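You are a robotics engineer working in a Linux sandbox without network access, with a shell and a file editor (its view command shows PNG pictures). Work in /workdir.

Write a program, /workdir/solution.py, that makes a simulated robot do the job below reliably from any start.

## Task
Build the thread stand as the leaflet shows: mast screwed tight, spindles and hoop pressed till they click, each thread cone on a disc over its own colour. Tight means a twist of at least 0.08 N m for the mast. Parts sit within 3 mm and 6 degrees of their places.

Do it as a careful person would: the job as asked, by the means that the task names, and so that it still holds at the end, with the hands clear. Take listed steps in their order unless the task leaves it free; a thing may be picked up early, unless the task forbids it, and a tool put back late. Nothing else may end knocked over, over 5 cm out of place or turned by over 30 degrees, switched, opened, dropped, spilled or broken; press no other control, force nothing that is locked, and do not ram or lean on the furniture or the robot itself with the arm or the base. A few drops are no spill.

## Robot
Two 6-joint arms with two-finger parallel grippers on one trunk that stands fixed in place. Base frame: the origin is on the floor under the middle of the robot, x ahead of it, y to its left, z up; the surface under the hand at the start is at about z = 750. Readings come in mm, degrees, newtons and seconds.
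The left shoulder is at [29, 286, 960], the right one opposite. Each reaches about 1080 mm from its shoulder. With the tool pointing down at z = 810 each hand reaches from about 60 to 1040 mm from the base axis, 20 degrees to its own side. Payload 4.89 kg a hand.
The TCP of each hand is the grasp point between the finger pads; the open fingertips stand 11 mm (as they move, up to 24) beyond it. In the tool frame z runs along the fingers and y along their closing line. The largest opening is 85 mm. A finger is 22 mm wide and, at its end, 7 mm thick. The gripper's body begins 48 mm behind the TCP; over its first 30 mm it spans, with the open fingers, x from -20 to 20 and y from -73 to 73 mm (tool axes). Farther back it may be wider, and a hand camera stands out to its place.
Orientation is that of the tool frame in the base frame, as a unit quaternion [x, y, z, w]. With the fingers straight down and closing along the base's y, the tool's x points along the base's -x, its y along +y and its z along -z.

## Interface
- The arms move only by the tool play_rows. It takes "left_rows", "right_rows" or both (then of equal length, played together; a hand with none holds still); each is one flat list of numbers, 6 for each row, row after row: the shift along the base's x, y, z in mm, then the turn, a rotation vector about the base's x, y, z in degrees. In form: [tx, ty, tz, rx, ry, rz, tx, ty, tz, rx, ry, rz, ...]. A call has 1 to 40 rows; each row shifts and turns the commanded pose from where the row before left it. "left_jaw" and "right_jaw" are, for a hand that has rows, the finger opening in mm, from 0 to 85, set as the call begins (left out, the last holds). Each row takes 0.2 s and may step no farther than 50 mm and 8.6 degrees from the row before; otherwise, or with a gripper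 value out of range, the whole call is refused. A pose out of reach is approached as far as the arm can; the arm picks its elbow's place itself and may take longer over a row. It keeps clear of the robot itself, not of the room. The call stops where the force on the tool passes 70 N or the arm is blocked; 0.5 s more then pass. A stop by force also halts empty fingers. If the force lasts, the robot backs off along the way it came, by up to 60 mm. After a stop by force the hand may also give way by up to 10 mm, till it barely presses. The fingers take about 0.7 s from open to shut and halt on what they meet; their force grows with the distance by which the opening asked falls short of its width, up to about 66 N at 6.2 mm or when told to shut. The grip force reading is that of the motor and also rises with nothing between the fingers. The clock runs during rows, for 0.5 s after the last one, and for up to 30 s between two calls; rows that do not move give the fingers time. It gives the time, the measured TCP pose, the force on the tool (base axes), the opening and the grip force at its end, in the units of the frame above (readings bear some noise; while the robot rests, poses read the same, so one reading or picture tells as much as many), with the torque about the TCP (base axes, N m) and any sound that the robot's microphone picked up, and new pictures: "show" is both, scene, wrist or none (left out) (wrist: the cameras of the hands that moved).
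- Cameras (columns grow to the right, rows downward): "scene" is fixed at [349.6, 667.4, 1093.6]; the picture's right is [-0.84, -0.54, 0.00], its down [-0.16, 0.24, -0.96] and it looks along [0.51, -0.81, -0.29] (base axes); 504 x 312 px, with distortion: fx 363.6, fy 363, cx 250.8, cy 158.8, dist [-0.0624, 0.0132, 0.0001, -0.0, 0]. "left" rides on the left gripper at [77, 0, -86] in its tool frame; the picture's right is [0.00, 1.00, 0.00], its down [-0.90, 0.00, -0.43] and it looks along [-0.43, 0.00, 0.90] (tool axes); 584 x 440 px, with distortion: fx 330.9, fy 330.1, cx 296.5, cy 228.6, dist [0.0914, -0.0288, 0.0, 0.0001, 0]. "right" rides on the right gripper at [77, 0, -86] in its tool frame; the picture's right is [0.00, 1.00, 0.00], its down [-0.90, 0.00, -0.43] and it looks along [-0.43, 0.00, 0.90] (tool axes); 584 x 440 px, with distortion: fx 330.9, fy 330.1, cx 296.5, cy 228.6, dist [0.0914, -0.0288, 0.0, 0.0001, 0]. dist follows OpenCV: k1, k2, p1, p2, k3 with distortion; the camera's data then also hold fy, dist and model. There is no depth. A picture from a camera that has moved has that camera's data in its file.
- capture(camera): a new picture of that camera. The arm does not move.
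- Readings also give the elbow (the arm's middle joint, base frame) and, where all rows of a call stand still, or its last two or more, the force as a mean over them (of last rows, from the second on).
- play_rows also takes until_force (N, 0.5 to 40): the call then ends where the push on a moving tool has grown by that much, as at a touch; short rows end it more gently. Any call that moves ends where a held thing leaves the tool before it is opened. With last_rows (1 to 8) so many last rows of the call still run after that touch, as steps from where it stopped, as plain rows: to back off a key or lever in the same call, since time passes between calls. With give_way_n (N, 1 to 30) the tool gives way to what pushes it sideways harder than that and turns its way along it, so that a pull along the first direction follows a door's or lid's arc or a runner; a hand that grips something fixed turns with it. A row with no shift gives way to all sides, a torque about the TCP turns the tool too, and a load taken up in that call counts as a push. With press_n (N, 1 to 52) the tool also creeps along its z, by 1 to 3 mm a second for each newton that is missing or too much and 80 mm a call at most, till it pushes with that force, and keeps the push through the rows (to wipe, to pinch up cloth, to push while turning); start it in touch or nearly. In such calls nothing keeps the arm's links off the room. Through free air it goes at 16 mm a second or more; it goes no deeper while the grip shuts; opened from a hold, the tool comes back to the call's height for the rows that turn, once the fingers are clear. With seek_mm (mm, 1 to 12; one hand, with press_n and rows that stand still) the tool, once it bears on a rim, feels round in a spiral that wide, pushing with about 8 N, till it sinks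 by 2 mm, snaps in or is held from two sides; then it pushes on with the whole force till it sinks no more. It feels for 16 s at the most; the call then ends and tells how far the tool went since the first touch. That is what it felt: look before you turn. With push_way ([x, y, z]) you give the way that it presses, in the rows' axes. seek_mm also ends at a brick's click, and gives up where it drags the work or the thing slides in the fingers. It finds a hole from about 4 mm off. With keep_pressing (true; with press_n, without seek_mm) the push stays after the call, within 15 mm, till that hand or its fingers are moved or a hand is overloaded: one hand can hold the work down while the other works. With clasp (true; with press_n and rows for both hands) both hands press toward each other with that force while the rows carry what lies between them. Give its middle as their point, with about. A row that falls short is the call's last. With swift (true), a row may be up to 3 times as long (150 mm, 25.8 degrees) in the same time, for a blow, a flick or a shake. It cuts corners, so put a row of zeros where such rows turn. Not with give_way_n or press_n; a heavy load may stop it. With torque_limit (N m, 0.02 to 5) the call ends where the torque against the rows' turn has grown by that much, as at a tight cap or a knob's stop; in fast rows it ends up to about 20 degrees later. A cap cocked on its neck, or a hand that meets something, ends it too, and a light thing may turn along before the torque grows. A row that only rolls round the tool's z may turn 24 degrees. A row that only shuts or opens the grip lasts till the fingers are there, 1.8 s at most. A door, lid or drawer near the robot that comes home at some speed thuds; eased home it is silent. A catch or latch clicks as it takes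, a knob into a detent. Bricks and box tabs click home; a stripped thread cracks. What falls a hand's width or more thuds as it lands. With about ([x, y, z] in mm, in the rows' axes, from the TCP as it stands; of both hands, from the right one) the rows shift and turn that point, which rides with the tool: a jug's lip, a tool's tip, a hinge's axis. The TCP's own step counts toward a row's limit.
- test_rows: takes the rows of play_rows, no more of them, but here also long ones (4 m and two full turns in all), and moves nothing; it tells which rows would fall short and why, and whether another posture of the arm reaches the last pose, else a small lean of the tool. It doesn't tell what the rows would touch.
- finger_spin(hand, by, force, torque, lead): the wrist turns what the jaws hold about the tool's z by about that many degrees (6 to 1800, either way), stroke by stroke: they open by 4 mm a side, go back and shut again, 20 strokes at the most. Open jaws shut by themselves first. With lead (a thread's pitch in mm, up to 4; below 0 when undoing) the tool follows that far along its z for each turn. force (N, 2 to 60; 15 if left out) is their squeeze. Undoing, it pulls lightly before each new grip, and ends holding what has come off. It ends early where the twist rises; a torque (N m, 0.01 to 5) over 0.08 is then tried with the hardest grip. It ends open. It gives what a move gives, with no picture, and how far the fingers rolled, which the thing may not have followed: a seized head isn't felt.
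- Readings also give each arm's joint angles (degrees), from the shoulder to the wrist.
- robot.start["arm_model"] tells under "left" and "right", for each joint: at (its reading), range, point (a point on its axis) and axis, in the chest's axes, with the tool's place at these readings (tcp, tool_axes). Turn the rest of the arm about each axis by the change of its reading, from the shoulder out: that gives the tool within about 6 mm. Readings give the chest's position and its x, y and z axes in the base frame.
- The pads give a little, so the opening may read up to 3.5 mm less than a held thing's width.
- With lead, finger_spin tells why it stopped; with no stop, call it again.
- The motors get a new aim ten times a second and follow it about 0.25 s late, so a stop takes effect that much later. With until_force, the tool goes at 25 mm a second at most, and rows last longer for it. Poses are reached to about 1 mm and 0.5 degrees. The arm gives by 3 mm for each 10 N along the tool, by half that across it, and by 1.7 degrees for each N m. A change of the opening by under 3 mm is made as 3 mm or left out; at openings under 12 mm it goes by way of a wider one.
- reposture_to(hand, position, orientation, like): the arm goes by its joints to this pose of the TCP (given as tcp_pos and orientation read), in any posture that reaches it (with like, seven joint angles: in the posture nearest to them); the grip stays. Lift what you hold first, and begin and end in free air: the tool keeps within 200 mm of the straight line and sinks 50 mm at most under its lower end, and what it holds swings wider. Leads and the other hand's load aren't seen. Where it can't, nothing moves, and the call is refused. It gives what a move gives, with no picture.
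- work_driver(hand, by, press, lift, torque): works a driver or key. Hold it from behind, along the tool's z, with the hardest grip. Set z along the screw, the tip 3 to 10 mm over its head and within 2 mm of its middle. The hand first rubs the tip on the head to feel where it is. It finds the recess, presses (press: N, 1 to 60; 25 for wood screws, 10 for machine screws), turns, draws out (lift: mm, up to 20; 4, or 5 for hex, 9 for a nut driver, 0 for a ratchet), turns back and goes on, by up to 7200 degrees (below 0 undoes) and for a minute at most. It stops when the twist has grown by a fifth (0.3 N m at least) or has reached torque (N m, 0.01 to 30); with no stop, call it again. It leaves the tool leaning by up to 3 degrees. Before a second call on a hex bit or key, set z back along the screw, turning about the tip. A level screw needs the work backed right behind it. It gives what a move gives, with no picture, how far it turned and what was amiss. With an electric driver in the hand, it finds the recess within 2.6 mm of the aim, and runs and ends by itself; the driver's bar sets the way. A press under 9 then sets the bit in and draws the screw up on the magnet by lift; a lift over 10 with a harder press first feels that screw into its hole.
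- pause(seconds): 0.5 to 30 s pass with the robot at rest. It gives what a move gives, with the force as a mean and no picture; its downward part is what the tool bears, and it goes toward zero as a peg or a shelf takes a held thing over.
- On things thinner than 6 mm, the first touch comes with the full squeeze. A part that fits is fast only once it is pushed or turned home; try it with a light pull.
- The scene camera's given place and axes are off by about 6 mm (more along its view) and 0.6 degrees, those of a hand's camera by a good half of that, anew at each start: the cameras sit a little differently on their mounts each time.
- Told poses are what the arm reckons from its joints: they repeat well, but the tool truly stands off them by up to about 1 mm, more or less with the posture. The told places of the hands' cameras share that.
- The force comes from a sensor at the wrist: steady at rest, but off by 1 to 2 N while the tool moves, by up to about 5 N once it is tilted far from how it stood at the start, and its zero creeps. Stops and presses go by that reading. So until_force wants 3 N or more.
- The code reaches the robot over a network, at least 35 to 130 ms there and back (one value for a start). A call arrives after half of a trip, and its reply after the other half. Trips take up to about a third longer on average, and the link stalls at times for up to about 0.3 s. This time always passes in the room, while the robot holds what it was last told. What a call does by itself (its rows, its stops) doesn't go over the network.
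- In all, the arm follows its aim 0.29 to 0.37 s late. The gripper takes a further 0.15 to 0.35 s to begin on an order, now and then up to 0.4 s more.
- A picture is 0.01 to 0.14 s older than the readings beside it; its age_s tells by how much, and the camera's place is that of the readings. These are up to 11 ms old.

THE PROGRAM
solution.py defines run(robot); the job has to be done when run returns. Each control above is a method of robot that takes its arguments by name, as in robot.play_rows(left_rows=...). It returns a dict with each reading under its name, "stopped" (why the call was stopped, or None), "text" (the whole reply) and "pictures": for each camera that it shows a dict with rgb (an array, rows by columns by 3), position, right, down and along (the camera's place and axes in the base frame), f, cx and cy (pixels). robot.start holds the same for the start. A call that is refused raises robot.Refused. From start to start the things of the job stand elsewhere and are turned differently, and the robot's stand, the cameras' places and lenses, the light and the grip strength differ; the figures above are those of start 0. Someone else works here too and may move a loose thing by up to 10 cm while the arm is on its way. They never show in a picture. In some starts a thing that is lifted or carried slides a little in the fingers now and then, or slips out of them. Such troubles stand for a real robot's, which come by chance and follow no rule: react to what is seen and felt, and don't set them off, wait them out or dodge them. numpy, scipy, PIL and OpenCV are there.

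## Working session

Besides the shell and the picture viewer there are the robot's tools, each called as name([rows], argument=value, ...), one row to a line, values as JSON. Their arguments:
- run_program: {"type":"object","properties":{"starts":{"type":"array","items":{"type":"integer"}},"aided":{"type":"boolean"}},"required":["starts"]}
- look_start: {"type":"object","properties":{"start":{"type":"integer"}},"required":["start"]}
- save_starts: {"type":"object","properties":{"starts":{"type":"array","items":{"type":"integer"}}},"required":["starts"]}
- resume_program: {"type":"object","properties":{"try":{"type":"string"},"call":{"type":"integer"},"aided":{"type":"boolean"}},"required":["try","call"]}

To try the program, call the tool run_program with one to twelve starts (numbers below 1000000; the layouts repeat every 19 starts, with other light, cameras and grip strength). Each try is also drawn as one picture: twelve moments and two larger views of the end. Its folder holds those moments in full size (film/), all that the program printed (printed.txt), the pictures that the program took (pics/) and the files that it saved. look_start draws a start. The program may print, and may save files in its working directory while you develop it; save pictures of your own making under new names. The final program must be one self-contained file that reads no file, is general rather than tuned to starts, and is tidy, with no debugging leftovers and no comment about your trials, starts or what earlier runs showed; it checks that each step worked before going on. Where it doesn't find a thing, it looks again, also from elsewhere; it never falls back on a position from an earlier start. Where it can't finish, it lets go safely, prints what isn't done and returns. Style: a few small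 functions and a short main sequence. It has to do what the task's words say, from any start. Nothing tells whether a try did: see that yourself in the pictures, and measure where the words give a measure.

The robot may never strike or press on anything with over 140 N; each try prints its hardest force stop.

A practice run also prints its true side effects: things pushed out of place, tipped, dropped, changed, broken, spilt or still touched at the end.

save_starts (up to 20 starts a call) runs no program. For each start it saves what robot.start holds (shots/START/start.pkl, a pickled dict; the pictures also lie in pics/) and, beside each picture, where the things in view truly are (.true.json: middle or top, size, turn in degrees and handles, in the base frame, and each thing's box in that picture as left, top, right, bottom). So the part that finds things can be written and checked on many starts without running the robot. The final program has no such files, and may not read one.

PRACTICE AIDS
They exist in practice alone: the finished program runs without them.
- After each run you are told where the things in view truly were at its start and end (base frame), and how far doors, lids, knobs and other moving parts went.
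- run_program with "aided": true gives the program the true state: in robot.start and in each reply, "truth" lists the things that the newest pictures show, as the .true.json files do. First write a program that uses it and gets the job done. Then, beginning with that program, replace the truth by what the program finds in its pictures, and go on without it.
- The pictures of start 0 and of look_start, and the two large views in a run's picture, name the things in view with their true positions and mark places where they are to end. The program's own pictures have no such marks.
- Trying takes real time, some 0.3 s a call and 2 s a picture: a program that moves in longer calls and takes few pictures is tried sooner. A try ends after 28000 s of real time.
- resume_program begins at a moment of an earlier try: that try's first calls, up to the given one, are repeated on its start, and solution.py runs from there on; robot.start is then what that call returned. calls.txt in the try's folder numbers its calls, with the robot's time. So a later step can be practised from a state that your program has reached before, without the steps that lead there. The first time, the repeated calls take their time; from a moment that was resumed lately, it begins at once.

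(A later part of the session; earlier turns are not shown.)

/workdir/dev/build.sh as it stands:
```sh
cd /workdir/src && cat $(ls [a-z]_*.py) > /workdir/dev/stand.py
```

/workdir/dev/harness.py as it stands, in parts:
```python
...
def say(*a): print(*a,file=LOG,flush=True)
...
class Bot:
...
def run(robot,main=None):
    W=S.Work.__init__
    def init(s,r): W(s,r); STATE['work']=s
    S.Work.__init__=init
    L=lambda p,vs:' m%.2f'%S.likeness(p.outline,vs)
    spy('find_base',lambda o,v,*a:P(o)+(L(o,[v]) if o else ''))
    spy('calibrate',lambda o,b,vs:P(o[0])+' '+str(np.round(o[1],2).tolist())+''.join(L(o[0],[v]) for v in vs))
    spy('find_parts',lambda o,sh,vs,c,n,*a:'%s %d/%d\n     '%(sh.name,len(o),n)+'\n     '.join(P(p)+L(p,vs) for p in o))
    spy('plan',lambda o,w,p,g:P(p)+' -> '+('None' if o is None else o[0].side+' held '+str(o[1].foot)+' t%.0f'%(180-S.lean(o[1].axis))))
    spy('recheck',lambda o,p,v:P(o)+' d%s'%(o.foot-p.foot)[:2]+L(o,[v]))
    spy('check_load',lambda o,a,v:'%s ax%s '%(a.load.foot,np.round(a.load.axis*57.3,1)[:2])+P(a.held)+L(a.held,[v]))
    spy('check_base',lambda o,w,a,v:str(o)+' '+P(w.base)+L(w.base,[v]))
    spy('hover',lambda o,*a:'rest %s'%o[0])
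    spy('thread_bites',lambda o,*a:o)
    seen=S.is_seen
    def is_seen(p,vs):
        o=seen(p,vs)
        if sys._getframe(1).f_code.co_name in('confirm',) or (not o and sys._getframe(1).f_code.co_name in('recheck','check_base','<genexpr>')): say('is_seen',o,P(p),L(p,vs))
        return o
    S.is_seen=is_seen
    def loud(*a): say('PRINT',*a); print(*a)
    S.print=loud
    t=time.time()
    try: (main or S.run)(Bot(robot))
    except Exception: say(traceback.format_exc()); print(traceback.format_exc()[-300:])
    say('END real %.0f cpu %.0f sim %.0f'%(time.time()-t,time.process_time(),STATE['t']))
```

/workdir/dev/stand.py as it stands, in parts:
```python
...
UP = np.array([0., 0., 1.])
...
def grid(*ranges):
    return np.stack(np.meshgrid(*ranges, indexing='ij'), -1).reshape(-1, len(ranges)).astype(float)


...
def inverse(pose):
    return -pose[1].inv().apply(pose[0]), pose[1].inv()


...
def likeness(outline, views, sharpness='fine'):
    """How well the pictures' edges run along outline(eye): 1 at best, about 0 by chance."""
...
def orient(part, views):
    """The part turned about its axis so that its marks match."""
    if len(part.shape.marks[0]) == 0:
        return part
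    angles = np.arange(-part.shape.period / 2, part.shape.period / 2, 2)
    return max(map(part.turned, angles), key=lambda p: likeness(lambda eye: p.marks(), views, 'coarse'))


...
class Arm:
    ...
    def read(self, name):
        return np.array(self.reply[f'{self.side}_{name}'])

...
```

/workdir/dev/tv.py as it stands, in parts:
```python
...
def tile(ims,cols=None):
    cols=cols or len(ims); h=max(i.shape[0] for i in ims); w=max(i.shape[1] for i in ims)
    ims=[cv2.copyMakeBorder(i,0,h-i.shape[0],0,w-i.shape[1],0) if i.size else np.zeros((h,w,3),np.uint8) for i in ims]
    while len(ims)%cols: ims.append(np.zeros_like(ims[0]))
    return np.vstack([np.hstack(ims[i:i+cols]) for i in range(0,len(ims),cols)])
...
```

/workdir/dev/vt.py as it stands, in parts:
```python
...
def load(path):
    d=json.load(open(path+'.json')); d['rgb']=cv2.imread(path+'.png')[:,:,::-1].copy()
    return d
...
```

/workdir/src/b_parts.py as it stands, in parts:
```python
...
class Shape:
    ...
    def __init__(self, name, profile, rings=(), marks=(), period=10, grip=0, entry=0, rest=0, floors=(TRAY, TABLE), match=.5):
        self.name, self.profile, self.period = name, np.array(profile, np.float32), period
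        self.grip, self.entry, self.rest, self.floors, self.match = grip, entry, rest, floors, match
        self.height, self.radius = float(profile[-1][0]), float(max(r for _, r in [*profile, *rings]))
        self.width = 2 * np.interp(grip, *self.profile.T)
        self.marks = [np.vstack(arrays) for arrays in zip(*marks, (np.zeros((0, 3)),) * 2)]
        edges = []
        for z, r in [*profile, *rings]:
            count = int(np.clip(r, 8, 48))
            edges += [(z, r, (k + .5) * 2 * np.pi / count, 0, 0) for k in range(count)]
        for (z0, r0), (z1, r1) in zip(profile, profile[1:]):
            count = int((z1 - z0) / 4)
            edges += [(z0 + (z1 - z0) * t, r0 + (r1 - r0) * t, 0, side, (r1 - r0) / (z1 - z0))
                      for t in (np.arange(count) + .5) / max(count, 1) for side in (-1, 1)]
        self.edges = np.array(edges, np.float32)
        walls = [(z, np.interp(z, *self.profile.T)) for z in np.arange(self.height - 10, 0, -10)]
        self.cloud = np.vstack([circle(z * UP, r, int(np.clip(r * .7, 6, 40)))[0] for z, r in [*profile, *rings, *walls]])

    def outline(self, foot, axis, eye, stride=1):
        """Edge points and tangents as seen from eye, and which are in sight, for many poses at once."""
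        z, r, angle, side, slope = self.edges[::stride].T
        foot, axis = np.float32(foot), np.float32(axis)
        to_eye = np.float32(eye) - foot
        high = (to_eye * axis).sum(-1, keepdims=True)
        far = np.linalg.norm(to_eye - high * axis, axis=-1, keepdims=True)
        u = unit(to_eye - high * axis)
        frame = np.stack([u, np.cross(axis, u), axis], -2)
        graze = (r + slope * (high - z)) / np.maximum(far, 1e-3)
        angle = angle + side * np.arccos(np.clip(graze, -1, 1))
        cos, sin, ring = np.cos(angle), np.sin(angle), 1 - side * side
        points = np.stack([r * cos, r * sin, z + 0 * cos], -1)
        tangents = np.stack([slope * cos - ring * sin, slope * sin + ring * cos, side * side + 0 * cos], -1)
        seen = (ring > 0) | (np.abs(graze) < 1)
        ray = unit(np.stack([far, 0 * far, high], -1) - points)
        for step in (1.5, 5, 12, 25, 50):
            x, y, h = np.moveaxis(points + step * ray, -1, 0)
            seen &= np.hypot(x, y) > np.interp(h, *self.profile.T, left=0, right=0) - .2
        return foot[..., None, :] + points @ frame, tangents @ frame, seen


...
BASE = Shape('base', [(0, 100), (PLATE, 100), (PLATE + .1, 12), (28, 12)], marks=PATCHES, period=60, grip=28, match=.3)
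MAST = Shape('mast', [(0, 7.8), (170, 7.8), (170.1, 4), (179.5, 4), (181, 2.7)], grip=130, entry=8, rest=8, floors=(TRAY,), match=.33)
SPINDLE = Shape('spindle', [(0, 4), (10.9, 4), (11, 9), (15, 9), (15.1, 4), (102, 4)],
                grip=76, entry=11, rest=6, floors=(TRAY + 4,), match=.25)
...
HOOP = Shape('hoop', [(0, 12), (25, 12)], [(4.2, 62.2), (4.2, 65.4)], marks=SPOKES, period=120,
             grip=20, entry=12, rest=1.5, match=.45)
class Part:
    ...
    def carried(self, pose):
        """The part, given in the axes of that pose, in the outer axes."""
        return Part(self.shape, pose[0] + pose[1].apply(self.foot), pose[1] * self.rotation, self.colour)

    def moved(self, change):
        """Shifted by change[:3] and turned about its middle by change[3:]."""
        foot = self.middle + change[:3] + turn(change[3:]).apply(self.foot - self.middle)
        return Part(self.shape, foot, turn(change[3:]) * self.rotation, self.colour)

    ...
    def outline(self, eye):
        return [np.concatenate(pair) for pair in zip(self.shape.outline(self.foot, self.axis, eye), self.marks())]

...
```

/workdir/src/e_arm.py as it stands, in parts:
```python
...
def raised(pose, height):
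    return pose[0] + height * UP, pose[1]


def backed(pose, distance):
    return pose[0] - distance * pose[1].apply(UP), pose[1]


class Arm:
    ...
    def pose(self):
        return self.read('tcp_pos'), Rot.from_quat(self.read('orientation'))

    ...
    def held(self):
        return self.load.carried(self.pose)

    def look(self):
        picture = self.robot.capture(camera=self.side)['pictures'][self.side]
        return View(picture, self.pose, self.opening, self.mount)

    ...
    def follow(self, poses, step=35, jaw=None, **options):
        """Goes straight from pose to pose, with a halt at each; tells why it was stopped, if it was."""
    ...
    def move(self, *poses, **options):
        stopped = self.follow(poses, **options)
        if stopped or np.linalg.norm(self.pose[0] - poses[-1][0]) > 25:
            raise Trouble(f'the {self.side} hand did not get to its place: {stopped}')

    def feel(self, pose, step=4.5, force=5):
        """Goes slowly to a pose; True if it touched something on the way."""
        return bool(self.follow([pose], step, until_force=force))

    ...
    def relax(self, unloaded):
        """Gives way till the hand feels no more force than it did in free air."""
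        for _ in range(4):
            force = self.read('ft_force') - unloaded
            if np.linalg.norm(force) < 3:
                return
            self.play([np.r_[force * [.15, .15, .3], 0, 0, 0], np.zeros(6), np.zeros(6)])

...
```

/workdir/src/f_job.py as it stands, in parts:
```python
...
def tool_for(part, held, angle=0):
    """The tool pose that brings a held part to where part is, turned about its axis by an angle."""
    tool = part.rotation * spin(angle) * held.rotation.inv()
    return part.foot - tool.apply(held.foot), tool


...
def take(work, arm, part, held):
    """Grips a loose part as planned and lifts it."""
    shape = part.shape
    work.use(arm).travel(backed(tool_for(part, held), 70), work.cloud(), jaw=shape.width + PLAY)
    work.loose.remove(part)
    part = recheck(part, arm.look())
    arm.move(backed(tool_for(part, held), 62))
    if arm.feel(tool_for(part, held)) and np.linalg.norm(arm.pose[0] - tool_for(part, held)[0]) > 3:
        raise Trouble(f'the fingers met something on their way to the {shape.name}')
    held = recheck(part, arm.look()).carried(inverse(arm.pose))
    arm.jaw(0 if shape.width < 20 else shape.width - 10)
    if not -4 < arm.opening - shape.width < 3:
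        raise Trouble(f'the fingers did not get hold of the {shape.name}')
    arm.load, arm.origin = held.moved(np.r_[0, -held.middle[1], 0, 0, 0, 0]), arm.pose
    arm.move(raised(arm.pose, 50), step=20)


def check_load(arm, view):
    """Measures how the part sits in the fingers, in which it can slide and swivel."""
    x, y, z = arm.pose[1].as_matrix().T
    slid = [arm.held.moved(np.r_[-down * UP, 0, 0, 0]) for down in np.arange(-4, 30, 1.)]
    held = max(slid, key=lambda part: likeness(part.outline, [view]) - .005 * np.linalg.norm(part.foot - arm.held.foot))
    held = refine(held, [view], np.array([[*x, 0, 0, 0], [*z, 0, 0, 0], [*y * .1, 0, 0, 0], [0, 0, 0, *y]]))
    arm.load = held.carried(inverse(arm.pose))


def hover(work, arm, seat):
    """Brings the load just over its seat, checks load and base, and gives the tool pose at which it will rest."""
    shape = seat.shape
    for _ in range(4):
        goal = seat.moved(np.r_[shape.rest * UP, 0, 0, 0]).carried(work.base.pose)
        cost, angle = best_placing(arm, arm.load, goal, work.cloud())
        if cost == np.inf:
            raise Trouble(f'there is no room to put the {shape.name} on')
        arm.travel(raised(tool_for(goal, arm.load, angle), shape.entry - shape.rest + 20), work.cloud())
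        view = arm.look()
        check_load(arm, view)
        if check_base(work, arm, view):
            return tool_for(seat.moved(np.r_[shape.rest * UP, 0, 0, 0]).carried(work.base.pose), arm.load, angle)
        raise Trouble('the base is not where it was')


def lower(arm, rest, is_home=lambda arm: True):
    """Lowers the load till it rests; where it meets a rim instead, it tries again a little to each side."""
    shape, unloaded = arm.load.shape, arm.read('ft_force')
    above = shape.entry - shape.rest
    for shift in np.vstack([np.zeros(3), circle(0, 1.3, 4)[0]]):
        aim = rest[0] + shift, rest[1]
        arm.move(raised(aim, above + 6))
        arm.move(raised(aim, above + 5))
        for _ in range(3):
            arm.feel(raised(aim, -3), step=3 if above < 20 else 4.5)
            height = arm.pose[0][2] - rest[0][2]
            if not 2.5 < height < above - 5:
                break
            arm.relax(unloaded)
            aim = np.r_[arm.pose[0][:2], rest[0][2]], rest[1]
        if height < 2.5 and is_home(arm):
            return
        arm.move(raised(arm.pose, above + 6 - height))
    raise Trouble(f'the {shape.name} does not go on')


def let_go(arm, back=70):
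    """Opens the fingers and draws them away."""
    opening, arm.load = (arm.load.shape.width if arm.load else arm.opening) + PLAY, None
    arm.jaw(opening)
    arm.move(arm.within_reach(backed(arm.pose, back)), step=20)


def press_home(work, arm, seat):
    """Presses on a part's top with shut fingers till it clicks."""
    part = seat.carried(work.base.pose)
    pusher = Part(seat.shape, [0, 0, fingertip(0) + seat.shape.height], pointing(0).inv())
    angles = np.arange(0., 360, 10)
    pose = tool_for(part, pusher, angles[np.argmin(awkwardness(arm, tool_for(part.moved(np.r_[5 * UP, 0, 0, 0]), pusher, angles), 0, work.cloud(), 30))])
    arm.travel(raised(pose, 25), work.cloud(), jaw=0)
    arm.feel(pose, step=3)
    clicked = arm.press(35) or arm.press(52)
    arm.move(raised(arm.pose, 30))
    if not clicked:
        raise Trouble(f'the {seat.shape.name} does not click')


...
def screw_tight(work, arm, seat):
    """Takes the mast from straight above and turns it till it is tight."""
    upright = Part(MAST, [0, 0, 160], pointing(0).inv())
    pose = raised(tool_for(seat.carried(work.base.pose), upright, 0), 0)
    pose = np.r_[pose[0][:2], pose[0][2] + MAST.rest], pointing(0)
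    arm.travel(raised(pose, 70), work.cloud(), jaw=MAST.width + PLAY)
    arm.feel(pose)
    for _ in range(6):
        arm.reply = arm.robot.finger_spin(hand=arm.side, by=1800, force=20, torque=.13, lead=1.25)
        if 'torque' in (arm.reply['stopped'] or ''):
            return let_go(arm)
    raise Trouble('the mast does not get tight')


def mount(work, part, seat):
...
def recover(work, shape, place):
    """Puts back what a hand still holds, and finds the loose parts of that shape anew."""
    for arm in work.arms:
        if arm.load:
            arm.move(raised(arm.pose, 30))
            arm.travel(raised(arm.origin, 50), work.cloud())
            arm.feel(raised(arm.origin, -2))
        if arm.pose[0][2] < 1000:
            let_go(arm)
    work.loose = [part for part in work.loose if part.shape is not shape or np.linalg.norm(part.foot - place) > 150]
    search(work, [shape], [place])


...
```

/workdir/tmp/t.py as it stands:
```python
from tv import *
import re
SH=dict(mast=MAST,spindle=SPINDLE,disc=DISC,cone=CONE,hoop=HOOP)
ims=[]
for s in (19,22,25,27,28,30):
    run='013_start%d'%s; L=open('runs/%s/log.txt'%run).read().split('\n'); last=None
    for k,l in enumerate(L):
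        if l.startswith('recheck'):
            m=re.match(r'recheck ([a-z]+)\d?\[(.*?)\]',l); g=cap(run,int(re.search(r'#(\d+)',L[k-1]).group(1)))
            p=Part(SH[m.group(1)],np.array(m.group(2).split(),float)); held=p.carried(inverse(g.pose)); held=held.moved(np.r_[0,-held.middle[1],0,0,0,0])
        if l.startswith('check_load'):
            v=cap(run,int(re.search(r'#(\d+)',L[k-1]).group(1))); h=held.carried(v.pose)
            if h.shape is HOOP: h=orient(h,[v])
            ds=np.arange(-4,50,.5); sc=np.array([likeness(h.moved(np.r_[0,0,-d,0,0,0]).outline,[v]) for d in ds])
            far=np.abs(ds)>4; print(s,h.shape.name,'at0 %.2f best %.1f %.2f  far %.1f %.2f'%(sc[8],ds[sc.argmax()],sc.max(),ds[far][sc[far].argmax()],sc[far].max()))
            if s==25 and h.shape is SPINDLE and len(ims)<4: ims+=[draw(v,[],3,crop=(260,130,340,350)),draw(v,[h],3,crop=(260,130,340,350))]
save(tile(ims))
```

View /workdir/tmp/a.png

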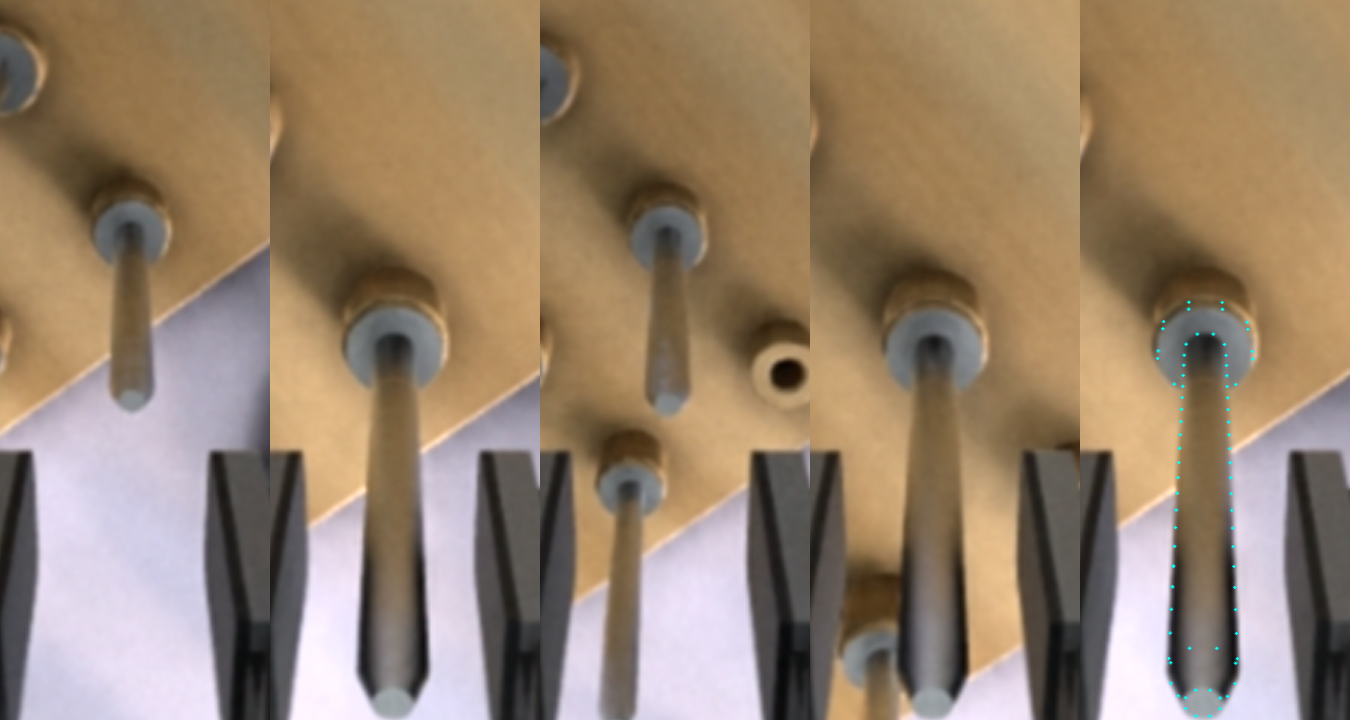

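```bash
cd /workdir; python3 - <<'E'
def sub(f,a,b):
    s=open(f).read(); assert a in s,(f,a); open(f,'w').write(s.replace(a,b))
sub('src/b_parts.py',"[(0, 4), (10.9, 4), (11, 9), (15, 9), (15.1, 4), (102, 4)]","[(0, 4), (10.9, 4), (11, 9), (14.3, 9), (14.4, 3.9), (97.5, 3.9), (102, 2)]")
sub('src/b_parts.py',"count = int(np.clip(r, 8, 48))","count = int(np.clip(r, 12, 48))")
s=open('tmp/t.py').read()
s=s.replace("likeness(h.moved(np.r_[0,0,-d,0,0,0]).outline,[v])","likeness(rings(h.moved(np.r_[0,0,-d,0,0,0])),[v],SHP)")
s=s.replace("ims=[]\n","""ims=[]
SHP=sys.argv[1]
def rings(p):
    def f(eye):
        P,T,s=p.outline(eye); return P,T,s&(np.abs(T@p.axis)<.5)
    return f
""").replace("            if h.shape is HOOP","            if len(sys.argv)>2: v.free[5:-5]=1\n            if h.shape is HOOP").replace("if h.shape is HOOP: h=orient(h,[v])","if h.shape not in(MAST,SPINDLE): continue")
open('tmp/t.py','w').write(s)
E
sh dev/build.sh; dev/py tmp/t.py fine >tmp/1; dev/py tmp/t.py coarse >tmp/2;  dev/py tmp/t.py fine 1 > tmp/3; paste tmp/1 tmp/2 tmp/3 | sed 's/at0//g; s/best//g; s/spindle/sp/g'
```

```text
19 mast  0.35  0.0 0.35  far 19.5 0.18	19 mast  0.27  0.0 0.27  far 19.5 0.15	19 mast  0.31  0.0 0.31  far 19.5 0.18
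22 mast  0.05  -1.5 0.55  far 19.5 0.18	22 mast  0.09  -1.5 0.38  far 19.0 0.16	22 mast  0.06  -1.5 0.55  far 19.5 0.17
25 mast  0.46  -0.5 0.50  far 13.0 0.16	25 mast  0.34  -0.5 0.34  far 12.5 0.13	25 mast  0.46  -0.5 0.50  far 13.0 0.18
25 sp  0.28  -1.0 0.49  far 39.0 0.21	25 sp  0.19  -1.0 0.31  far 39.0 0.17	25 sp  0.26  -1.0 0.44  far 39.0 0.26
25 sp  0.16  -1.0 0.42  far 37.0 0.26	25 sp  0.12  -1.0 0.25  far 37.5 0.21	25 sp  0.14  -1.0 0.37  far 39.0 0.29
25 sp  0.48  0.0 0.48  far 36.0 0.27	25 sp  0.29  -0.5 0.29  far 39.5 0.20	25 sp  0.42  0.0 0.42  far 37.5 0.30
25 sp  0.27  -0.5 0.29  far 37.0 0.22	25 sp  0.16  44.5 0.19  far 44.5 0.19	25 sp  0.27  -0.5 0.29  far 37.0 0.24
25 sp  0.16  -1.0 0.47  far 39.0 0.29	25 sp  0.11  -1.5 0.28  far 40.5 0.25	25 sp  0.14  -1.0 0.42  far 39.0 0.32
25 sp  0.17  36.5 0.24  far 36.5 0.24	25 sp  0.11  41.5 0.21  far 41.5 0.21	25 sp  0.23  41.5 0.25  far 41.5 0.25
25 sp  0.48  -0.5 0.49  far 39.0 0.16	25 sp  0.29  -0.5 0.31  far 40.0 0.14	25 sp  0.43  -0.5 0.44  far 39.5 0.22
27 mast  0.38  0.0 0.38  far 19.5 0.17	27 mast  0.26  -0.5 0.29  far 19.5 0.14	27 mast  0.32  -1.0 0.34  far 19.5 0.19
28 mast  0.01  47.5 0.27  far 47.5 0.27	28 mast  0.00  47.5 0.19  far 47.5 0.19	28 mast  0.07  47.5 0.26  far 47.5 0.26
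30 mast  0.07  -0.5 0.15  far 19.0 0.12	30 mast  0.07  -0.5 0.11  far 19.0 0.11	30 mast  0.04  -0.5 0.17  far 12.5 0.15
30 mast  -0.00  -1.5 0.18  far 18.5 0.15	30 mast  0.01  -1.5 0.15  far 18.5 0.11	30 mast  0.05  -1.5 0.17  far 18.5 0.16
```

```bash
cd /workdir; python3 - <<'E'
def sub(f,a,b):
    s=open(f).read(); assert a in s,(f,a); open(f,'w').write(s.replace(a,b))
J='src/f_job.py'
s=open(J).read()
a=s.index('def check_load'); b=s.index('def hover')
s=s[:a]+'''def check_load(arm, view):
    """Measures how far the load has slid down in the fingers; False if it is not to be made out."""
    held, (x, y, _) = arm.held, arm.pose[1].as_matrix().T
    steps = grid(np.arange(-2, min(60, held.shape.height), .7), [-.7, 0, .7], [-.7, 0, .7])
    feet = held.foot + steps @ [-UP, x, y]
    match = likeness(lambda eye: held.shape.outline(feet, np.tile(held.axis, (len(feet), 1)), eye, ends=True), [view])
    best = np.argmax(match - .003 * steps[:, 0])
    arm.note = steps[best], match[best], match[steps[:, 0] < 2.5].max(), match[steps[:, 0] > 2.5].max()
    if match[best] > .3 and steps[best, 0] > 2.5:
        arm.load = held.moved(np.r_[-steps[best, 0] * UP, 0, 0, 0]).carried(inverse(arm.pose))
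    return match[best] > .3


'''+s[b:]
open(J,'w').write(s)
sub('src/b_parts.py',"def outline(self, foot, axis, eye, stride=1):","def outline(self, foot, axis, eye, stride=1, ends=False):")
sub('src/b_parts.py',"seen = (ring > 0) | (np.abs(graze) < 1)","seen = (ring > 0) | (np.abs(graze) < 1) & (not ends)")
sub(J,"""    arm.move(backed(tool_for(part, held), 62))
    if arm.feel(tool_for(part, held)) and""","""    if arm.follow([backed(tool_for(part, held), 62), tool_for(part, held)], 4.5, until_force=5) and""")
sub(J,"    arm.move(raised(arm.pose, 50), step=20)\n","    arm.move(raised(arm.pose, 44), step=20)\n    check_load(arm, arm.look())\n")
sub(J,"""        arm.move(raised(aim, above + 6))
        arm.move(raised(aim, above + 5))
""","""        arm.move(raised(aim, above + 6), raised(aim, above + 5))
""")
sub(J,"if height < 2.5 and is_home(arm):","if height < (5 if shape is MAST else 3) and is_home(arm):")
sub(J,"    arm.move(raised(arm.pose, 30))\n            arm.travel","    arm.move(raised(arm.pose, 30))\n            arm.travel")
sub(J,"""            return let_go(arm)
    raise""","""            return let_go(arm)
        if arm.opening < 5:
            break
    raise""")
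sub(J,"arm.feel(raised(arm.origin, -2))","arm.feel(raised(arm.origin, -2))\n            place = arm.held.foot")
sub('src/e_arm.py',"if np.linalg.norm(force) < 3:","if np.linalg.norm(force) < 6:")
sub('src/e_arm.py',"force * [.15, .15, .3]","force * [.15, .15, .35]")
sub('src/b_parts.py',"grip=130, entry=8","grip=126, entry=8")
sub('dev/harness.py',"""'%s ax%s '%(a.load.foot,np.round(a.load.axis*57.3,1)[:2])+P(a.held)+L(a.held,[v])""","""'%s %s m%.2f near%.2f far%.2f '%(o,*a.note)+P(a.held)""")
sub('dev/harness.py',"    def loud(*a): say('PRINT',*a); print(*a)","""    def loud(*a):
        say('PRINT',*a); print('t%.0f'%STATE['t'],*a)""")
E
sh dev/build.sh; cat dev/mock.py
```

```text
"""dev only: a kinematic stand-in for the robot, to catch plain errors offline. usage: mock.py layout [drop-at-nth-carry] [seed]"""
import sys,os,json,pickle,glob; sys.path.insert(0,'/workdir/dev')
lay=int(sys.argv[1]); DROP=int(sys.argv[2]) if len(sys.argv)>2 else -1; SEED=int(sys.argv[3]) if len(sys.argv)>3 else 0
os.makedirs('/workdir/tmp/m%d_%d_%d'%(lay,DROP,SEED),exist_ok=True); os.chdir('/workdir/tmp/m%d_%d_%d'%(lay,DROP,SEED))
import numpy as np, cv2, harness; cv2.setNumThreads(1)
from stand import *
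rng=np.random.default_rng(SEED)
NAMES=['green','cream','red','blue','purple','yellow']; COL=[(45,110,55),(200,190,165),(165,40,40),(35,80,165),(100,45,135),(190,160,35)]
class Mock:
    class Refused(Exception): pass
    def __init__(s):
        st=pickle.load(open('/workdir/shots/%d/start.pkl'%lay,'rb')); T={}
        for f in glob.glob('/workdir/shots/%d/pics/*.true.json'%lay):
            d=json.load(open(f)); d=d if isinstance(d,list) else [v for v in d.values() if isinstance(v,list)][0]
            for t in d: T[t['name'],tuple(t['centre'])]=t
        s.parts=[]
        for t in T.values():
            c=np.array(t['centre'])
            if 'base' in t['name']: s.base=Part(BASE,[*c[:2],750],spin(t['yaw']))
            elif 'spindle' in t['name']: s.parts+=[Part(SPINDLE,[c[0]+d,c[1],762]) for d in (0,55)]
            else:
                sh=DISC if 'disc' in t['name'] else CONE; ax=UP
                if t['tilt']: ax=turn(t['tilt']*level((185. if t['tilt']>80 else 170. if sh is CONE or c[1]>250 else 0.)+(180 if t['tilt']>80 else 0))).apply(UP)
                s.parts.append(Part(sh,c-ax*sh.height/2,swing(ax),None if sh is DISC else NAMES.index(t['name'].split()[0])))
        m=np.mean([p.foot for p in s.parts if p.shape is SPINDLE],0); l=np.median([p.foot for p in s.parts if p.shape in(DISC,CONE)],0)
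        s.parts+=[Part(MAST,[m[0]+92.5,m[1],758]),Part(HOOP,[m[0]-150+rng.uniform(-20,20),m[1]+rng.uniform(-80,85),758],spin(rng.uniform(0,120)))]
        s.trays=[(m[0]-200,m[0]+125,m[1]-95,m[1]+95),(l[0]-150,l[0]+150,l[1]-100,l[1]+100)]
        s.p={h:np.array(st[h+'_tcp_pos'],float) for h in('left','right')}; s.R={h:Rot.from_quat(st[h+'_orientation']) for h in s.p}; s.w={h:85. for h in s.p}; s.ask=dict(s.w)
        s.held={h:None for h in s.p}; s.t=0; s.on=[]; s.carries=0; s.st=st; s.minroom=99
        s.start={**st,**s.reply()}; s.arm={h:Arm(s,h) for h in s.p}
    def all(s): return s.parts+[p.carried(s.base.pose) for p in s.on]+[p.carried((s.p[h],s.R[h])) for h,p in s.held.items() if p and p.shape is not BASE]
    def reply(s,stopped=None,text=''):
        r={'clock':s.t,'stopped':stopped,'text':text+('stopped: '+stopped if stopped else '')}
        for h in s.p: r.update({h+'_tcp_pos':s.p[h].round(1).tolist(),h+'_orientation':s.R[h].as_quat().tolist(),h+'_ft_force':[0,0,0],h+'_moment':[0,0,0],h+'_grip_width':s.w[h],h+'_finger_force':50. if s.held[h] else 0})
        return r
    def seat(s,p):
        l=p.carried(inverse(s.base.pose)); z={MAST:36,HOOP:199.5,SPINDLE:22,DISC:31,CONE:41}.get(p.shape)
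        for c in ([np.zeros(3)] if p.shape in(MAST,HOOP) else SOCKETS):
            if np.hypot(*(l.foot-c)[:2])<2.5 and lean(l.axis)<8: return Part(p.shape,c+z*UP,spin(heading_of(l.rotation*pointing(0))),p.colour)
    def floor(s,p):
        return 764.5 if np.hypot(*(p.middle-s.base.foot)[:2])<100 else 758 if any(a<p.middle[0]<b and c<p.middle[1]<d for a,b,c,d in s.trays) else 750
    def jaw(s,h,w):
        pose=s.p[h],s.R[h]; s.ask[h]=w
        if s.held[h] and w>s.w[h]:
            p=s.held[h].carried(pose); s.held[h]=None
            if p.shape is BASE: s.base=Part(BASE,[*p.foot[:2],750],spin(heading_of(p.rotation*pointing(0))))
            elif s.seat(p): s.on.append(s.seat(p))
            else: s.parts.append(p.moved(np.r_[0,0,s.floor(p)-p.cloud()[:,2].min(),0,0,0]) if p.shape is not SPINDLE or lean(p.axis)>20 else p); harness.say('MOCK set down',harness.P(p))
        elif not s.held[h] and w<s.w[h]:
            for p in s.parts+[s.base]:
                l=p.carried(inverse(pose)); q=l.points(np.outer(np.arange(15 if p is s.base else 0,p.shape.height+.1),UP))
                ok=(np.abs(q[:,0])<11)&(np.abs(q[:,1])<s.w[h]/2)&(q[:,2]<fingertip(p.shape.width))&(q[:,2]>-12)
                if ok.sum()>2 and w<p.shape.width<s.w[h]:
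                    s.held[h]=l.moved(np.r_[0,-q[ok,1].mean(),0,0,0,0]); s.w[h]=float(p.shape.width)
                    if p is not s.base: s.parts.remove(p); s.carries+=1; s.dropat=rng.uniform(1,6)+s.t if s.carries==DROP else 1e9
                    return
        if not s.held[h]: s.w[h]=w
    def play_rows(s,until_force=None,press_n=None,about=None,push_way=None,torque_limit=None,**kw):
        h='left' if 'left_rows' in kw else 'right'; rows=np.reshape(kw[h+'_rows'],(-1,6))
        if len(rows)>40 or np.linalg.norm(rows[:,:3],axis=1).max()>50 or np.linalg.norm(rows[:,3:],axis=1).max()>8.6: raise s.Refused('rows')
        if h+'_jaw' in kw: s.jaw(h,kw[h+'_jaw'])
        s.t+=.5
        if press_n: return s.reply(text='heard: snap' if press_n>25 else '')
        a=None if about is None else s.R[h].inv().apply(about)
        for r in rows:
            s.t+=.2; R=turn(r[3:])*s.R[h]; p=s.p[h]+r[:3]
            if a is not None: p=p+s.R[h].apply(a)-R.apply(a)
            st=np.linalg.norm(s.arm[h].wrist(p,R)[0]-s.arm[h].shoulder)
            if st>815: return s.reply('out of reach')
            c=s.held[h] and s.held[h].carried((p,R))
            if c and c.shape is not BASE and until_force:
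                low=(s.seat(c).foot[2]+750-c.foot[2]) if s.seat(c) else s.floor(c)-c.cloud()[:,2].min()
                if r[2]<0 and low>0: s.p[h]=p+low*UP; return s.reply('touch')
                if r[2]>0 and c.shape is MAST and s.seat(c): return s.reply('touch')
            s.p[h],s.R[h]=p,R
            if c and c.shape is BASE: s.base=c
            if c and c.shape is not BASE and s.t>s.dropat and not s.seat(c):
                s.held[h]=None; s.w[h]=s.ask[h]; ax=UP if c.shape in(DISC,HOOP) else level(rng.uniform(0,360))
                q=Part(c.shape,c.middle-ax*c.shape.height/2+[*rng.normal(0,25,2),0],swing(ax),c.colour); q=q.moved(np.r_[0,0,s.floor(q)-q.cloud()[:,2].min(),0,0,0]); s.parts.append(q)
                harness.say('MOCK dropped',harness.P(q),q.axis); return s.reply('the held thing left the tool')
            cl=np.vstack([x.cloud() for x in s.parts+[q.carried(s.base.pose) for q in s.on]])
            room=s.arm[h].room(p[None],Rot.concatenate([R]),s.w[h],cl)[0]
            if room<1.5 and s.w[h]>0: harness.say('MOCK room',room)
        return s.reply()
    def finger_spin(s,hand,**kw):
        s.on=[p if p.shape is not MAST else Part(MAST,28*UP) for p in s.on]; s.w[hand]=24.; return s.reply('the twist at the wrist rose to the torque asked for')
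    def capture(s,camera):
        h=camera; R=s.R[h]; al=unit(np.array([-.43,0,.903])); ax=R.apply([[0,1,0],np.cross(al,[0,1,0]),al]); eye=s.p[h]+R.apply([77,0,-86])
        im=np.zeros((880,1168,3),np.uint8); im[:]=(125,120,140)
        def poly(P,c):
            q=(P-eye)@ax.T
            if q[:,2].min()>10: cv2.fillConvexPoly(im,cv2.convexHull(np.int32(((q[:,:2]/q[:,2:]*331+[292,220]+.5)*2-.5)*16)),c,cv2.LINE_8,4)
        for a,b,c,d in s.trays:
            for x,y in grid(np.linspace(a,b,6)[:-1],np.linspace(c,d,6)[:-1]): poly(grid([x,x+(b-a)/5],[y,y+(d-c)/5],[758]),(160,125,80))
        def solid(p,cols):
            pr=p.shape.profile; segs=list(enumerate(zip(pr,pr[1:]))); hh=(eye-p.foot)@p.axis
            for k,((z0,r0),(z1,r1)) in sorted(segs,key=lambda e:-abs((e[1][0][0]+e[1][1][0])/2-hh)):
                if z1-z0<.5: continue
                A,B=(p.points(circle(z*UP,r,48)[0]) for z,r in((z0,r0),(z1,r1))); c=np.array(cols[min(k,len(cols)-1)],float)
                poly(np.vstack([A,B]),(c*.8).tolist()); poly(B if hh>z1 else A if hh<z0 else A[:1],c.tolist())
                if p.shape is BASE and k==0:
                    for (P,_),c in zip(PATCHES,COL): poly(p.points(P),c)
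            if p.shape in(DISC,CONE) and hh>p.shape.height: poly(p.points(circle(p.shape.height*UP,4.7,24)[0]),(10,10,10))
        solid(s.base,[(60,66,72),0,(150,150,150)])
        for p in sorted(s.all(),key=lambda p:(p.shape is not DISC,-np.linalg.norm(p.middle-eye))):
            if p.shape is HOOP:
                I,O=(p.points(circle(4.2*UP,r,48)[0]) for r in(62.2,65.4))
                for k in range(48): poly(np.array([I[k],I[k-1],O[k],O[k-1]]),(190,190,190))
                for a in(0.,120.,240.): poly(p.points(spin(a).apply(grid([10,63],[-1.8,1.8],[4.2]))),(190,190,190))
            solid(p,{DISC:[(45,45,48)],HOOP:[(45,45,48)],CONE:[(200,200,200),0,COL[p.colour or 0],COL[p.colour or 0],(200,200,200)]}.get(p.shape,[(115,110,105)]))
        for b in hand_boxes(s.w[h])[:8]: poly(s.p[h]+R.apply(corners(b)),(30,30,30))
        im=np.clip(cv2.resize(im,(584,440),interpolation=cv2.INTER_AREA)+rng.normal(0,2,(440,584,3)),0,255).astype(np.uint8)
        if os.environ.get('PICS'): cv2.imwrite('%03d.png'%(harness.STATE['n']+1),im[:,:,::-1])
        return {'pictures':{h:dict(rgb=im,position=eye+ax.T@[1,-2,4],right=ax[0],down=ax[1],along=ax[2],f=331,fy=331,cx=292,cy=220,dist=np.zeros(5))}}
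m=Mock(); n=len(m.parts); harness.run(m)
ok=len(m.on)==20 and all(np.linalg.norm(p.foot[:2]-SOCKETS[p.colour][:2])<1 for p in m.on if p.shape is CONE)
print('layout',lay,DROP,SEED,'parts',n,'mounted',len(m.on),'OK' if ok else 'FAIL','sim %.0f'%m.t,'tight',sum('MOCK room' in l for l in open('log.txt')))
```

```bash
cd /workdir; (dev/py dev/mock.py 2 & dev/py dev/mock.py 7; wait) 2>&1 | tail -20; /usr/bin/time -v dev/py dev/mock.py 13 2>&1 | grep -E "layout|Maxim|Trying|Error"
```

```text
layout 7 -1 0 parts 20 mounted 20 OK sim 664 tight 9
layout 2 -1 0 parts 20 mounted 20 OK sim 673 tight 18
```

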